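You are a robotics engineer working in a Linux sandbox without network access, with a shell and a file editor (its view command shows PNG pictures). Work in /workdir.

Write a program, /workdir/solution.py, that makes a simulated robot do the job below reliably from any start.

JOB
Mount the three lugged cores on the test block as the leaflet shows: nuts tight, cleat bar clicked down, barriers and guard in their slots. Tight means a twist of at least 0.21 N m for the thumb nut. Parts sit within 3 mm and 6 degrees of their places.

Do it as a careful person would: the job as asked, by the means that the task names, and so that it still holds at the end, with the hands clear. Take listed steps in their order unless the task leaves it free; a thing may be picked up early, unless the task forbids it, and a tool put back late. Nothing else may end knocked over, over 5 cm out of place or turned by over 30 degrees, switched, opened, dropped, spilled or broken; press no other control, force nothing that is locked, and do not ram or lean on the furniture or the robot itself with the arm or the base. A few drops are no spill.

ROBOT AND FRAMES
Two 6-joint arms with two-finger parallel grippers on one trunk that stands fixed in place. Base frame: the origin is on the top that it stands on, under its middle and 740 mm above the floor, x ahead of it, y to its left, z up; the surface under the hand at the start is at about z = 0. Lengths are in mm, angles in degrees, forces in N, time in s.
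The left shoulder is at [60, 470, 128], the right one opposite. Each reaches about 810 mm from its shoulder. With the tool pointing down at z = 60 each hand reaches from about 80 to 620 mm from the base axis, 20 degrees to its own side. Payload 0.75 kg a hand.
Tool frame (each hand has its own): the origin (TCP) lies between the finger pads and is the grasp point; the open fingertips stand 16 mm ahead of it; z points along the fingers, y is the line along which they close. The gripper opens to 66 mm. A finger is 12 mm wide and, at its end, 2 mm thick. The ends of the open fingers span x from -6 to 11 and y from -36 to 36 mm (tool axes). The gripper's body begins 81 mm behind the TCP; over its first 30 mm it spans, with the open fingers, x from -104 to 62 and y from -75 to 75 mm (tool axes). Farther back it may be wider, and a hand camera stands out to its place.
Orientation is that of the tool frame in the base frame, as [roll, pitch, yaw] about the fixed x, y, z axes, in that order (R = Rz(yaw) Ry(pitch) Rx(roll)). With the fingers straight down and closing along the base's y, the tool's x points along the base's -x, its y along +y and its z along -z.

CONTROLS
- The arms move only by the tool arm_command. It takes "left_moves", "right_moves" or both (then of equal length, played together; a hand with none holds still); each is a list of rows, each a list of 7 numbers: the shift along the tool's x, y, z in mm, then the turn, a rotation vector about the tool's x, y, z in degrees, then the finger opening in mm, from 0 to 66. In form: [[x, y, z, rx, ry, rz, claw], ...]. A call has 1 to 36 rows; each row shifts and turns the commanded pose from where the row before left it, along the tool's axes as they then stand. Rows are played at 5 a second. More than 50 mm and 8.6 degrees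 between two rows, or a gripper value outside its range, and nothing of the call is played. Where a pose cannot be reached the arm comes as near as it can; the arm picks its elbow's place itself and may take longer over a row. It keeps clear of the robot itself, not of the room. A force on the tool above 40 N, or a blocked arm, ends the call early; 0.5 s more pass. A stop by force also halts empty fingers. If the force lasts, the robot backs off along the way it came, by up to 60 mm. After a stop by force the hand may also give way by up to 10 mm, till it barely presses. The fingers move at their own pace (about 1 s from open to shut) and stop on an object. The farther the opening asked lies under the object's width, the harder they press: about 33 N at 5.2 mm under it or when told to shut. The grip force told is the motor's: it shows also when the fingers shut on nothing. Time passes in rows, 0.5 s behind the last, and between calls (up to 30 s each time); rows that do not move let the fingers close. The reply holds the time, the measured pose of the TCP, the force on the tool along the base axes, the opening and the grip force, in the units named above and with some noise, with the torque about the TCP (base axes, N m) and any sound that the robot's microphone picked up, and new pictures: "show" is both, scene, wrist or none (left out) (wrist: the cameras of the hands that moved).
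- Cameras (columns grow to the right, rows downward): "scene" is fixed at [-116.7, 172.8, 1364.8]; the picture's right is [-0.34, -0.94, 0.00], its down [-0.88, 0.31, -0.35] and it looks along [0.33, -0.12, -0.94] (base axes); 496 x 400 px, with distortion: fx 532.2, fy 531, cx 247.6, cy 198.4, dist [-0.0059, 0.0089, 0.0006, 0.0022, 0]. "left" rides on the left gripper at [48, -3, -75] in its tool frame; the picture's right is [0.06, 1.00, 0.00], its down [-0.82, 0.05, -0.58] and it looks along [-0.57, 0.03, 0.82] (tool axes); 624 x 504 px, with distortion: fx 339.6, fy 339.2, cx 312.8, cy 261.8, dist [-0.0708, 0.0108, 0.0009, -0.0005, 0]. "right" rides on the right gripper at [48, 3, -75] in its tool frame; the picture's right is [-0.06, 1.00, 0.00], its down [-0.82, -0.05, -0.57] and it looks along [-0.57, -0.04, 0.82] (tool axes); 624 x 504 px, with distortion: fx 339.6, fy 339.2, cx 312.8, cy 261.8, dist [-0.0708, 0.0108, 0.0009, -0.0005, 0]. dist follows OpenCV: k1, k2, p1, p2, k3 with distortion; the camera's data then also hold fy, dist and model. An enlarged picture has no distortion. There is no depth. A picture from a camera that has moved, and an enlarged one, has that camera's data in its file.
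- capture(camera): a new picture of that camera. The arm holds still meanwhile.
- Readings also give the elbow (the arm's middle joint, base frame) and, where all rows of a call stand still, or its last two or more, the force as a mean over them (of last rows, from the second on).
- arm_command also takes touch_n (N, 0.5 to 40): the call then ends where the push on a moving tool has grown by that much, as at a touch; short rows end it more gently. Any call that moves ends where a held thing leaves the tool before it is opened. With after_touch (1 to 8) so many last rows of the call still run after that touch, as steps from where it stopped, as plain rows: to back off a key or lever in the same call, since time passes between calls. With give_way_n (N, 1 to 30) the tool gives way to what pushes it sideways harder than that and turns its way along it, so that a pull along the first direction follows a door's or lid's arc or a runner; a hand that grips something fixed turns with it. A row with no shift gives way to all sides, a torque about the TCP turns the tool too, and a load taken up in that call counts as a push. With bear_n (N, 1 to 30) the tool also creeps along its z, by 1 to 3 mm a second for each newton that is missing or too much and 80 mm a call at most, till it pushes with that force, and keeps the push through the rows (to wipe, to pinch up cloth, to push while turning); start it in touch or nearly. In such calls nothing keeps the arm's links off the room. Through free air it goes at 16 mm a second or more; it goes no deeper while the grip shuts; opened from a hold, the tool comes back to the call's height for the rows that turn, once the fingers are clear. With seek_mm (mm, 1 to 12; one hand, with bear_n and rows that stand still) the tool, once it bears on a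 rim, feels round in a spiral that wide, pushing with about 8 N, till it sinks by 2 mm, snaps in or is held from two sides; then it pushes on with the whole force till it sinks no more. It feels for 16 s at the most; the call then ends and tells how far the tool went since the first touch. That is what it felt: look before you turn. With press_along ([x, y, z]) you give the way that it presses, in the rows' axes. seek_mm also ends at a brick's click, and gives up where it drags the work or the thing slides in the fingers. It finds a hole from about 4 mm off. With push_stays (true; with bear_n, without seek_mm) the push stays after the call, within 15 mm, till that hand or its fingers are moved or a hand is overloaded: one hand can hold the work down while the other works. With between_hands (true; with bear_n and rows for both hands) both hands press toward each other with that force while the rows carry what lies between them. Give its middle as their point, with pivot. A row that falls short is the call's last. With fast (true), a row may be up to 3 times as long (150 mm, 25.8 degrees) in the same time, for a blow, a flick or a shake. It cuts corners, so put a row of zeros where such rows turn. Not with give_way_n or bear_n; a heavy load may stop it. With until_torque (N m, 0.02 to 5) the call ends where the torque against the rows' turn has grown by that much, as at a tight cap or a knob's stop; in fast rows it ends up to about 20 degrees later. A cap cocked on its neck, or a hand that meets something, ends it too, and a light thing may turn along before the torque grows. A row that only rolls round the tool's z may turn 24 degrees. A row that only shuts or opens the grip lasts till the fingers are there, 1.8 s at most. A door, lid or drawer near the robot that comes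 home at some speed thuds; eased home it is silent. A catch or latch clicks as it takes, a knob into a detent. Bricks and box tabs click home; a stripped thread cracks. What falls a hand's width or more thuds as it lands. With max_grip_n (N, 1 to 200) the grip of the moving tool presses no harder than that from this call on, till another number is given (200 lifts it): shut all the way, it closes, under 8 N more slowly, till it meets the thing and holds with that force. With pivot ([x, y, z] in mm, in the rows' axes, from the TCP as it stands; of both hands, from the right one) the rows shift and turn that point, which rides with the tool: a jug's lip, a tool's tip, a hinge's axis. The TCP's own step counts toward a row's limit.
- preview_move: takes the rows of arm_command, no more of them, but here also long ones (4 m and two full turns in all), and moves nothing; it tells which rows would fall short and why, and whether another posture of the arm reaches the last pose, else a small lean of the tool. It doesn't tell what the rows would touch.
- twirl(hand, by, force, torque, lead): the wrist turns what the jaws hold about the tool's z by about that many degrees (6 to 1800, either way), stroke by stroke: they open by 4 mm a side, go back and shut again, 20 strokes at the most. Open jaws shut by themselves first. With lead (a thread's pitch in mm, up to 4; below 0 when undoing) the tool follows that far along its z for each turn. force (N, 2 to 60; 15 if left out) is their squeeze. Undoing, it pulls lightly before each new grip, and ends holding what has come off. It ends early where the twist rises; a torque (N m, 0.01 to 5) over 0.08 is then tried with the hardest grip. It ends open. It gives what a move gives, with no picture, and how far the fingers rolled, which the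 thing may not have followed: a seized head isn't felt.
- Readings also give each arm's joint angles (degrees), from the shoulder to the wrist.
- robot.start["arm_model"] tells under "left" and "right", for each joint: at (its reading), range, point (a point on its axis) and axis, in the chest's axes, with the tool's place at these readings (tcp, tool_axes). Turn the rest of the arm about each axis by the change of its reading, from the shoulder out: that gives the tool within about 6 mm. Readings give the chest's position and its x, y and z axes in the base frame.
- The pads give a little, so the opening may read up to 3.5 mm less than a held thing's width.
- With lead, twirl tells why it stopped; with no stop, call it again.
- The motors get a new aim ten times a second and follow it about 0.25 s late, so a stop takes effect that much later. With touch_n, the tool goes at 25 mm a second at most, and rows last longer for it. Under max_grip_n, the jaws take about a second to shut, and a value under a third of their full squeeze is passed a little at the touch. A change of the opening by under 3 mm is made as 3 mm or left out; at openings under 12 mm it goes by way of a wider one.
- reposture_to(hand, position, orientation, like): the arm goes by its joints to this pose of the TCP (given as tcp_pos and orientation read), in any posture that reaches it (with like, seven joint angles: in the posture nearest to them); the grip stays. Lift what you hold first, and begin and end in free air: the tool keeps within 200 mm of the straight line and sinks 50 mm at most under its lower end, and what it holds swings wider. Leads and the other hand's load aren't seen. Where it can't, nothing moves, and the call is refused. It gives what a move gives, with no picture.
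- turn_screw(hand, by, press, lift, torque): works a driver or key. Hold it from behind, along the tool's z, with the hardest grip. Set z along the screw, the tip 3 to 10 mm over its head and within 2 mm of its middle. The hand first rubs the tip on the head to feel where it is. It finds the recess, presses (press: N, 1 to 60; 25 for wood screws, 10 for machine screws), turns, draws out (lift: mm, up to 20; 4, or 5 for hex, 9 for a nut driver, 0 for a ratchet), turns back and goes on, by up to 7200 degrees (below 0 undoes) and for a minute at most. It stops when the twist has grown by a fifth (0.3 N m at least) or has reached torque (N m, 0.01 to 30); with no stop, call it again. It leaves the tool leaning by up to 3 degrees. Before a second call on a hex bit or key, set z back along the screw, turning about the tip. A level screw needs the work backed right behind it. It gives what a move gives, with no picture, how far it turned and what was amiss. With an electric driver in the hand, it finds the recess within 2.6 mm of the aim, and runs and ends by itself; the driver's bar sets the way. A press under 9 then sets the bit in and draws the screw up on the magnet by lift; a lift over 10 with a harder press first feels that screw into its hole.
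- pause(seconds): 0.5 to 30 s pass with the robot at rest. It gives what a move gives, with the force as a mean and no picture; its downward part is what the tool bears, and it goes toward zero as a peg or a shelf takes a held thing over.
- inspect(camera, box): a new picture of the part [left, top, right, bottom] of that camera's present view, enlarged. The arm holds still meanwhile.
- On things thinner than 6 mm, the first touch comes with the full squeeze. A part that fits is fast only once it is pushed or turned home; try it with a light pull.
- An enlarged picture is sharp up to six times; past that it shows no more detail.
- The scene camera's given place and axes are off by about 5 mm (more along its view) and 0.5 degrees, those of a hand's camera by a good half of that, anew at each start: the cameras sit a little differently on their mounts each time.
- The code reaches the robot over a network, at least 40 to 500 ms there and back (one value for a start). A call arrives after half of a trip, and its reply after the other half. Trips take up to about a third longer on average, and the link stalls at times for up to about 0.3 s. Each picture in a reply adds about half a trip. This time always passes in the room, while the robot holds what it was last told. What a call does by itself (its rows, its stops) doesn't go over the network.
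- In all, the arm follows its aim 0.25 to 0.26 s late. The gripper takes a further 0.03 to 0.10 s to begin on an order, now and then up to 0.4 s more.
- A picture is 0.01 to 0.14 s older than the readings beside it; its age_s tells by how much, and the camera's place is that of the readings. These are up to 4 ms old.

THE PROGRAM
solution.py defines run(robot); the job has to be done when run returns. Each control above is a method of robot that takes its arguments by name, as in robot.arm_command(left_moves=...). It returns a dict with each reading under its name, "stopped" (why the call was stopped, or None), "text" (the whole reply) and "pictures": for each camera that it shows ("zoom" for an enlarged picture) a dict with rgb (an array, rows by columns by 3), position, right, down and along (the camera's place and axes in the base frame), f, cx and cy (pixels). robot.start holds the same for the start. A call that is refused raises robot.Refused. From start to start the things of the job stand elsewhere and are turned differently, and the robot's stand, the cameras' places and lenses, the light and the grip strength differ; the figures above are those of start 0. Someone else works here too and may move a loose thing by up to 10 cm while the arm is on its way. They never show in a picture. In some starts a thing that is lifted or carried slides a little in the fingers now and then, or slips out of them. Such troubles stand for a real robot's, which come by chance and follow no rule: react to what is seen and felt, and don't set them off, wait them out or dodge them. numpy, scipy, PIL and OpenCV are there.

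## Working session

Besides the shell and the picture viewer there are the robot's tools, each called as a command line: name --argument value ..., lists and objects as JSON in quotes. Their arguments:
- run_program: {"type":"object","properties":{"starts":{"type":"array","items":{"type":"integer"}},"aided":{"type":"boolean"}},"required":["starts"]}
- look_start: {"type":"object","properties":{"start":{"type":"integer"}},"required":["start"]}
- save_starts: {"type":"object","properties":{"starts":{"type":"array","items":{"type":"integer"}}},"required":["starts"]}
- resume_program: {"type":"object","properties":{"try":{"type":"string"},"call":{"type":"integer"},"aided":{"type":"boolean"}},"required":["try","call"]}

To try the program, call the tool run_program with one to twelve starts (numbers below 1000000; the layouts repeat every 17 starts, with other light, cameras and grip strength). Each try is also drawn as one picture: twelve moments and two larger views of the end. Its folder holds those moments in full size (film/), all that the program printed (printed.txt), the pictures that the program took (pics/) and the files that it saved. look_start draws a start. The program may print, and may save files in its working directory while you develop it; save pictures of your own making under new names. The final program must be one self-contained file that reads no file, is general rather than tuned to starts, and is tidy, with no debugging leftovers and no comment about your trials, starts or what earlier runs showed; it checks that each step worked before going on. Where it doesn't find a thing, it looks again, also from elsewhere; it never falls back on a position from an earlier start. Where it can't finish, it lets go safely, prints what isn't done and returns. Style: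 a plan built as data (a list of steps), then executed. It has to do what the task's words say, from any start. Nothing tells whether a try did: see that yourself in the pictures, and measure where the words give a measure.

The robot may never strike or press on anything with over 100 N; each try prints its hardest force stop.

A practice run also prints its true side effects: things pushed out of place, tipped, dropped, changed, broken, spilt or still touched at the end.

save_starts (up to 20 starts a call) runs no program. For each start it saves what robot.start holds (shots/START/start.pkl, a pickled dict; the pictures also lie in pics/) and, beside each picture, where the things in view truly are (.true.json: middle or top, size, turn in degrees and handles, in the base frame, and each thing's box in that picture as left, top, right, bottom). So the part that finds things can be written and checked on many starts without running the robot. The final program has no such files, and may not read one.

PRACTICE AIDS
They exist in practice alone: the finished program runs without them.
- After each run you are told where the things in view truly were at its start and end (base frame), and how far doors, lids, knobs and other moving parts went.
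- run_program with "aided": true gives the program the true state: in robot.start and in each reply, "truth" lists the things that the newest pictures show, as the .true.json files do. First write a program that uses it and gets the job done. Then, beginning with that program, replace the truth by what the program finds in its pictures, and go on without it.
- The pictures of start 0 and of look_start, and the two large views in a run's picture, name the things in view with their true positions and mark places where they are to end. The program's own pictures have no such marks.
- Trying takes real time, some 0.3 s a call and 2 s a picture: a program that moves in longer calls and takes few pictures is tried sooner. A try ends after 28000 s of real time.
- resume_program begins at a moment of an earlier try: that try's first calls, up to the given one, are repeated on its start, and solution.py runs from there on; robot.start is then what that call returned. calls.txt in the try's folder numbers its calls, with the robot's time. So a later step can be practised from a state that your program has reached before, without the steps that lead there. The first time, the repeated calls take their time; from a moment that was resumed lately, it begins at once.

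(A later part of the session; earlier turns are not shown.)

View /workdir/v/a.png

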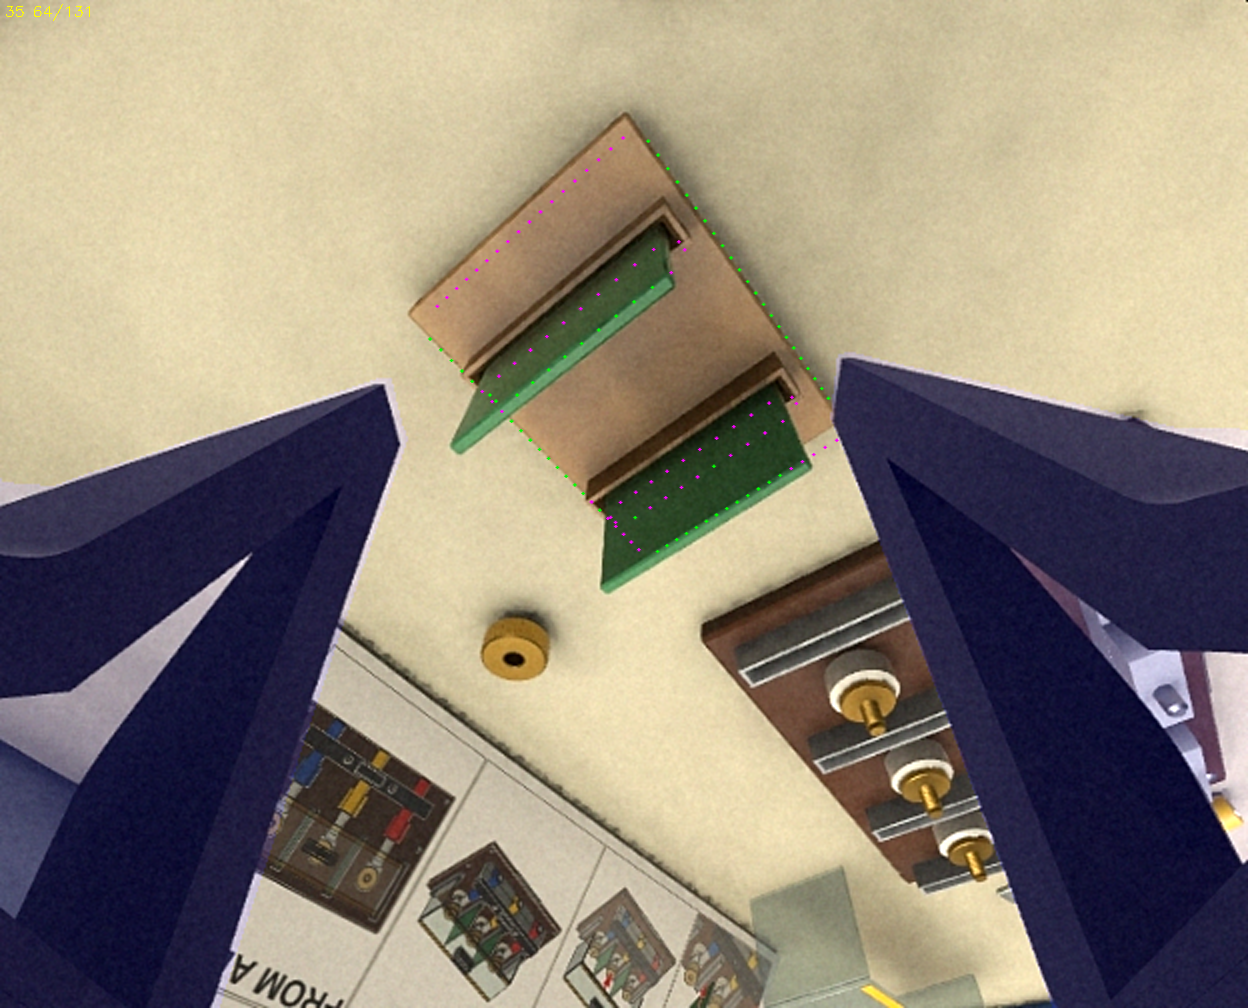

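```bash
cd /workdir && wc -l src/*.py && cat src/h_bench.py
```

```text
   170 src/a_geometry.py
   426 src/b_vision.py
   199 src/c_shapes.py
   251 src/d_hand.py
   179 src/e_parts.py
   144 src/f_ways.py
    38 src/g_calibration.py
   351 src/h_bench.py
   155 src/i_routes.py
   236 src/j_handling.py
    95 src/j_tighten.py
   139 src/k_job.py
  2383 total
# ---------------------------------------------------------------------------------------- bench

def views_of(point, pitches, rolls=(0,)):
    """Ways to look down on a spot from all round, so that it lies at a point of the tool's frame."""
    return [Grasp(turn(2, yaw) @ DOWN @ turn(0, roll) @ turn(1, pitch) @ inverse(shift(*point)), OPEN,
                  (abs(pitch) + abs(roll)) / 30)
            for yaw, pitch, roll in grid(np.arange(0, 360, 30), pitches, rolls)]


PART_VIEWS = views_of((-45, 0, 140), (0, -18, 18, 36))
WIDE_VIEWS = views_of((-130, 0, 260), (0, -18, 18))
BLOCK_VIEWS = views_of((-65, 0, 180), (-14, 0, 14, 28), (-16, 0, 16))
SIDE_VIEWS = views_of((-65, 0, 190), (-32, -22, 56, 66))
ON_TABLE = sureness((5, 5, 1.2), (0.7, 0.7, 5))


class Bench:
    """What is known about the things on the table, and the looks and moves that find it out."""

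    def __init__(self, robot):
        self.robot = robot
        self.hands = [Hand(robot, side) for side in ("left", "right")]
        self.block = self.leaflet = self.calm_scene = None
        self.scene_error = np.eye(4)
        self.parts = [Part(kind) for kind in KINDS for _ in range(kind.count)]
        self.surveyed = False

    def things(self, *without):
        """Shapes and poses of what is known to be on the table."""
        things = [(BLOCK, self.block), (LEAFLET, self.leaflet)]
        things += [(part.kind.shape, part.pose) for part in self.parts if part not in without]
        return [(shape, pose) for shape, pose in things if pose is not None]

    def obstacles(self, *without, also=()):
        bodies = [(np.eye(4), STAND)] + [(pose, shape.bulk) for shape, pose in self.things(*without)]
        if not self.surveyed:
            bodies.append((np.eye(4), np.array([[(*TABLE_LOW, 0), (*TABLE_HIGH, 95)]])))
        return solids([*bodies, *also])

    # Moving about

    def other(self, hand):
        return self.hands[hand is self.hands[0]]

    def move(self, hand, tool):
        goal = hand.joints_for(tool)
        if goal is None:
            raise Trouble(f"the {hand.side} arm can't reach that far")
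        other = self.other(hand)
        obstacles = self.obstacles(also=other.bodies(other.joints, other.width))
        if not hand.follow(find_way(hand, goal, obstacles)):
            raise Trouble(f"the {hand.side} arm was stopped on its way")

    def park(self, hand):
        rest = shift(270, 490 * hand.sign, 270) @ DOWN
        if gap(hand.tool, rest)[0] > 40:
            self.move(hand, rest)

    def travel(self, hand, tool):
        self.park(self.other(hand))
        self.move(hand, tool)

    def view(self, point, views=PART_VIEWS, unlike=()):
        """A picture of a point by the hand that gets there best, from elsewhere than some other pictures."""
        obstacles, options = self.obstacles(), []
        for hand, view in itertools.product(self.hands, views):
            reach = rate_reach(hand, view, shift(*point), obstacles, 0)
            if reach.cost < np.inf and not hand.held:
                way = np.linalg.norm(hand.joints_for(reach.tool) - hand.joints) / 400
                alike = sum(5 * ramp(gap(reach.tool @ hand.eye, other.pose)[0], 170, 0) for other in unlike)
                options.append((view.cost + reach.cost + way + alike, hand, reach.tool))
        if not options:
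            return None
        _, hand, tool = min(options, key=lambda option: option[0])
        hand.opening = OPEN
        self.travel(hand, tool)
        return hand.look()

    def view_beside(self, holder, point):
        """The other hand's picture of what a hand holds, seen along its pinch as nearly as can be."""
        hand = self.other(holder)
        obstacles, options = self.obstacles(also=holder.bodies(holder.joints, holder.width)), []
        for view in SIDE_VIEWS:
            tool = shift(*point) @ view.pose
            joints = hand.joints_for(tool)
            if joints is not None and hand.leeway(joints) > 4 and room_at(hand, joints, obstacles) > 30:
                sight = unit(point - (tool @ hand.eye)[:3, 3])
                near = unit(point - hand.shoulder) @ sight
                options.append((abs(sight @ holder.tool[:3, 1]) + 0.5 * near, tool))
        if not options:
            return None
        hand.opening = OPEN
        self.move(hand, max(options, key=lambda option: option[0])[1])
        picture = hand.look().without(holder.corners)
        self.park(hand)
        return picture

    def overview(self):
        """The scene camera's picture, with the arms out of the way and masked."""
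        for hand in self.hands:
            self.park(hand)
        picture = Picture(self.robot.capture(camera="scene")["pictures"]["scene"])
        picture.pose = self.scene_error @ picture.pose
        picture.hide([*corners_of(STAND), *self.hands[0].corners, *self.hands[1].corners])
        picture.table = picture.table_colour()
        return picture

    # The block

    def prepare(self):
        """Finds the leaflet and the block, and calibrates both arms and all cameras on the block."""
        scene, yaws = self.overview(), np.arange(0, 360, 4)
        score, leaflet = find_shape(LEAFLET, scene, (-400, -500), (850, 500), 8, yaws)[0]
        self.leaflet, self.calm_scene = leaflet if score > 0.6 else None, scene
        from_elsewhere = (self.view((330, y, 0), WIDE_VIEWS) for y in (0, 200, -200))
        for picture in filter(None, itertools.chain([scene], from_elsewhere)):
            for _, block in find_shape(BLOCK, picture, (80, -400), (560, 400), 6, yaws, count=2):
                if self.calibrate(block):
                    self.scene_error = shift(*(self.block - block)[:3, 3] * (picture is scene))
                    self.leaflet = None if self.leaflet is None else self.scene_error @ leaflet
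                    return
        raise Trouble("the test block wasn't found", patience=2)

    def calibrate(self, block):
        calibration = Calibration(self.hands, block)
        for hand in self.hands:
            picture = Picture(self.robot.start["pictures"][hand.side])
            picture.pose = hand.eye
            fingers = fingers_shape(self.robot.start[f"{hand.side}_grip_width"])
            fit = fit_shape(fingers, [picture], np.eye(4), sureness(2.5, 0.25), (28, 20, 12, 6, 3, 2))
            if fit.share > 0.6:
                calibration.add(hand, picture, fit, of_block=False)
        for hand in self.hands:
            tried, good = [], 0
            while good < 6 and len(tried) < 3 + 2 * good:
                tool = self.next_block_view(hand, calibration.block, tried)
                if tool is None:
                    return False
                self.travel(hand, tool)
                tried.append(hand.joints)
                picture = hand.look()
                fit = self.sight_block(picture, calibration.block)
                if fit.share > 0.5 and fit.met > 90:
                    calibration.add(hand, picture, fit)
                    calibration.solve()
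                    good += 1
            if good < 4:
                return False
        self.block = calibration.block
        return True

    def next_block_view(self, hand, block, tried):
        """The easiest view of the block at first, then the one that differs most from those tried."""
        obstacles, options = self.obstacles(), []
        for view in BLOCK_VIEWS:
            tool = block @ shift(z=20) @ view.pose
            joints = hand.joints_for(tool)
            if joints is None or hand.leeway(joints) < 5 or abs(joints[5]) > 130:
                continue
            if room_at(hand, joints, obstacles) > 35:
                novelty = [np.linalg.norm((joints - other) * (2, 2, 2, 1, 1, 0.5)) for other in tried]
                options.append((min(novelty, default=-view.cost - abs(joints[5]) / 200), tool))
        return max(options, key=lambda option: option[0], default=(0, None))[1]

    @staticmethod
    def sight_block(picture, guess):
        """Fits the block to a hand camera's picture, which may be some centimetres off."""
        middle, yaws = guess[:2, 3], yaw_of(guess) + np.arange(-12, 13, 3)
        starts = guess, find_shape(BLOCK, picture, middle - 60, middle + 60, 4, yaws)[0][1]
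        fits = [fit_shape(BLOCK, [picture], start, sureness(20, 5), reaches) for start in starts
                for reaches in ((20, 14, 10, 7, 5, 3, 2), (10, 7, 5, 3, 2))]
        return max(fits, key=lambda fit: fit.met)

    def block_in(self, picture, *others):
        """The block's pose as a hand camera sees it from there, which cancels the arm's own errors."""
        fit = fit_shape(BLOCK, [picture], self.block, sureness(0.8, 0.2), (6, 4, 3, 2), [*self.things()[1:], *others])
        return fit.pose if fit.share > 0.45 and fit.met > 12 else self.block

    # The parts

    def block_slots(self):
        """The poses that a barrier has in the block's slots."""
        return [self.block @ shift(x, STUD_Y, SLOT_FLOOR) for x in (-INNER_SLOT, INNER_SLOT, -OUTER_SLOT, OUTER_SLOT)]

    def slots(self):
        """The same for the holder's slots too."""
        holders = [part.pose for part in self.parts if part.kind is HOLDER and part.pose is not None]
        in_holders = [pose @ shift(x, 0, SLOT_FLOOR) for pose in holders for x in (-HOLDER_SLOT, HOLDER_SLOT)]
        return in_holders + self.block_slots()

    def movable(self):
        """The loose parts that may be put elsewhere on the table."""
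        return [part for part in self.parts
                if part.pose is not None and not part.mounted and part.kind not in (HOLDER, BARRIER)]

    def is_over_block(self, part):
        return clearance(solids([(part.pose, part.kind.shape.bulk)]), solids([(self.block, WORK_ROOM)])) < -8

    def is_taken(self, pose, part, kind):
        """Whether another part of that kind is known to be there."""
        return any(other is not part and other.kind is kind and other.pose is not None
                   and gap(other.pose, pose)[0] < 22 for other in self.parts)

    def spot(self, part, picture, guess, radius=30):
        """The part's pose in a hand camera's picture, or None if it isn't near the guess."""
        kind, middle, starts = part.kind, guess[:2, 3], [guess]
        if kind is not BARRIER:
            found = find_shape(kind.shape, picture, middle - radius, middle + radius, 3, kind.yaws, count=2)
            alikes = [alike for alike in kind.lookalikes if tilt_of(alike) < 1] or [np.eye(4)]
            starts += [pose @ alike for score, pose in found if score > 0.3 for alike in alikes]
        fits = [fit_shape(kind.shape, [picture], start, ON_TABLE, (10, 6, 4, 3, 2), self.things(part))
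                for start in starts if not self.is_taken(start, part, kind)]
        best = max(filter(kind.accepts, fits), key=lambda fit: fit.merit, default=None)
        return best and best.pose

    def find(self, part, guesses):
        """Looks closely at one guess after another, until one turns out to be the part."""
        for guess in guesses:
            picture = None if self.is_taken(guess, part, part.kind) else self.view(guess[:3, 3] + (0, 0, 10))
            pose = picture and self.spot(part, picture, guess)
            if pose is not None and gap(pose, guess)[0] > 30:
                picture = self.view(pose[:3, 3] + (0, 0, 10))
                pose = picture and self.spot(part, picture, pose)
            if pose is not None:
                part.pose = pose
                return
        part.pose = None

    def unexplained(self, part, picture):
        """A picture without the known things that have one of a part's paints."""
        alike = [apply(pose, corners_of(shape.bulk)) for shape, pose in self.things(part)[1:]
                 if shape is LEAFLET or set(shape.main_paints) & set(part.kind.shape.main_paints)]
        return picture.without(np.vstack([corners_of(STAND), apply(self.block, corners_of(BLOCK_PAINTS)), *alike]))

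    def find_fallen(self, part, point, tries=2):
        """Finds a part that may lie in any way near a point, from three sides."""
        kind, shape, others, pictures = part.kind, part.kind.fallen.shape, self.things(part), []
        likely, part.pose = [part.pose, *(self.slots() if kind is BARRIER else ())], None
        for _ in range(3):
            pictures += filter(None, [self.view(point, unlike=pictures)])
        masked = [self.unexplained(part, picture) for picture in pictures]
        blobs = paint_blobs(shape, masked, (*point[:2] - 110, 2), (*point[:2] + 110, 110)) if pictures else []
        fits = [fit_shape(shape, pictures, pose, sureness(2, 6), (12, 8, 5, 3, 2), others)
                for pose in likely if pose is not None and not self.is_taken(pose, part, kind)]
        for blob in blobs[:2]:
            starts = poses_on_blob(shape, masked, blob, kind.fallen.rests)
            fit = max([fit_anyhow(shape, pictures, starts, kind.lookalikes, others), *fits], key=lambda fit: fit.merit)
            pose = right_way_up(kind, fit.pose)
            if fit.share > 0.8 * kind.least_share and fit.met > 70 and not self.is_taken(pose, part, kind):
                part.pose = grounded(kind, pose)
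                part.fallen = not self.stands_well(kind, part.pose)
                middle = apply(part.pose, kind.middle)
                if tries > 1 and np.linalg.norm((middle - point)[:2]) > 45:
                    self.find_fallen(part, middle, tries - 1)
                return

    def stands_well(self, kind, pose):
        """Whether a part is upright on the table, or a barrier in a slot."""
        if kind is BARRIER:
            return tilt_of(pose) < 18 and any(gap(pose, slot)[0] < 5 for slot in self.slots())
        return tilt_of(pose) < 15 and kind.shape.heights(pose)[1] < kind.shape.heights(np.eye(4))[1] + 3

    def look_again(self, part):
        part.last_seen = apply(part.pose, part.kind.middle)
        if part.fallen:
            self.find_fallen(part, part.last_seen)
        else:
            self.find(part, [part.pose])

    def search_upright(self, picture):
        """Follows up what looks like the missing parts in a wide picture."""
        if self.leaflet is not None:
            picture = picture.without(apply(self.leaflet, corners_of(LEAFLET.bulk)))
        for kind in KINDS:
            missing = [part for part in self.missing() if part.kind is kind and not part.fallen]
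            if missing:
                guesses = iter(self.slots() if kind is BARRIER else self.hunt(kind, picture))
                for part in missing:
                    self.find(part, guesses)

    def search_fallen(self, part, picture, tried):
        """Follows up the nearest patches of a part's paints in a wide picture."""
        blobs = paint_blobs(part.kind.fallen.shape, [picture], (*TABLE_LOW, 16), (*TABLE_HIGH, 16))
        points = [points.mean(0) for _, points in blobs if len(points) < 1500]
        for point in sorted(points, key=lambda point: np.linalg.norm(point - part.last_seen))[:3]:
            if part.pose is None and all(np.linalg.norm(point - other) > 40 for other in tried):
                tried.append(point)
                self.find_fallen(part, point)

    def lost(self):
        return [part for part in self.missing() if part.last_seen is not None and part.kind.fallen]

    def missing(self):
        return [part for part in self.parts if part.pose is None]

    def hunt(self, kind, picture):
        """Likely poses of a kind of part; those that lie on other known things come last."""
        found = find_shape(kind.shape, picture, TABLE_LOW, TABLE_HIGH, 4, kind.yaws, count=4 * kind.count + 2)
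        others = solids([(pose, shape.bulk) for shape, pose in self.things() if shape is not LEAFLET])
        ranked = [(score - 0.3 * (clearance(solids([(pose, kind.shape.boxes)]), others) < -2), pose)
                  for score, pose in found if score > kind.least_score]
        return [pose for _, pose in sorted(ranked, key=lambda item: -item[0])]

    def take_stock(self, needed):
        """Finds the parts that are missing or no longer where they were."""
        scene, picture, tried = self.overview(), None, []
        for part in self.parts:
            if not part.mounted and part.pose is not None and (part.doubtful or not still_there(part, scene)):
                self.look_again(part)
            part.doubtful = False
        self.search_upright(scene)
        for part in self.lost():
            changes = scene.changes_since(self.calm_scene)
            self.search_fallen(part, changes.without([*self.hands[0].corners, *self.hands[1].corners]), tried)
        for point in [*[(*part.last_seen[:2], 0) for part in self.lost()] * 2, self.block[:3, 3], *SWEEP]:
            if not any(part.kind is needed or part.fallen or not self.surveyed for part in self.missing()):
                break
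            picture = self.view(point, WIDE_VIEWS, unlike=[picture] if picture else ())
            if picture:
                self.search_upright(picture)
                for part in self.lost():
                    self.search_fallen(part, self.unexplained(part, picture), tried)
        for part in self.missing():
            part.last_seen = self.block[:3, 3] if part.last_seen is None else part.last_seen
        if not (self.surveyed and self.missing()):
            self.calm_scene = scene
        self.surveyed = True


def right_way_up(kind, pose):
    """A barrier is the same either way up."""
    return pose @ shift(z=2 * kind.middle[2]) @ turn(0, 180) if kind is BARRIER and pose[2, 2] < 0 else pose


def grounded(kind, pose):
    """A pose that was measured as about touching the table, put exactly so."""
    lowest = kind.fallen.shape.heights(pose)[0]
    return shift(z=-lowest) @ pose if lowest < 3.5 else pose


def still_there(part, scene):
    """Whether the scene picture shows a loose part where it was, or doesn't show that place."""
    middle, yaws = part.pose[:2, 3], yaw_of(part.pose) + np.array([-6, 0, 6])
    scores, shown = paint_scores(part.kind.shape, scene, middle - 12, middle + 12, 3, yaws, part.pose[2, 3])
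    return part.fallen or shown.min() < 0.7 or scores.max() > 0.7 * part.kind.least_score


SWEEP = [(x, side * y, 0) for side in (1, -1)
         for x, y in ((380, 560), (520, 330), (280, 330), (100, 220), (200, 0), (470, 80))]
```

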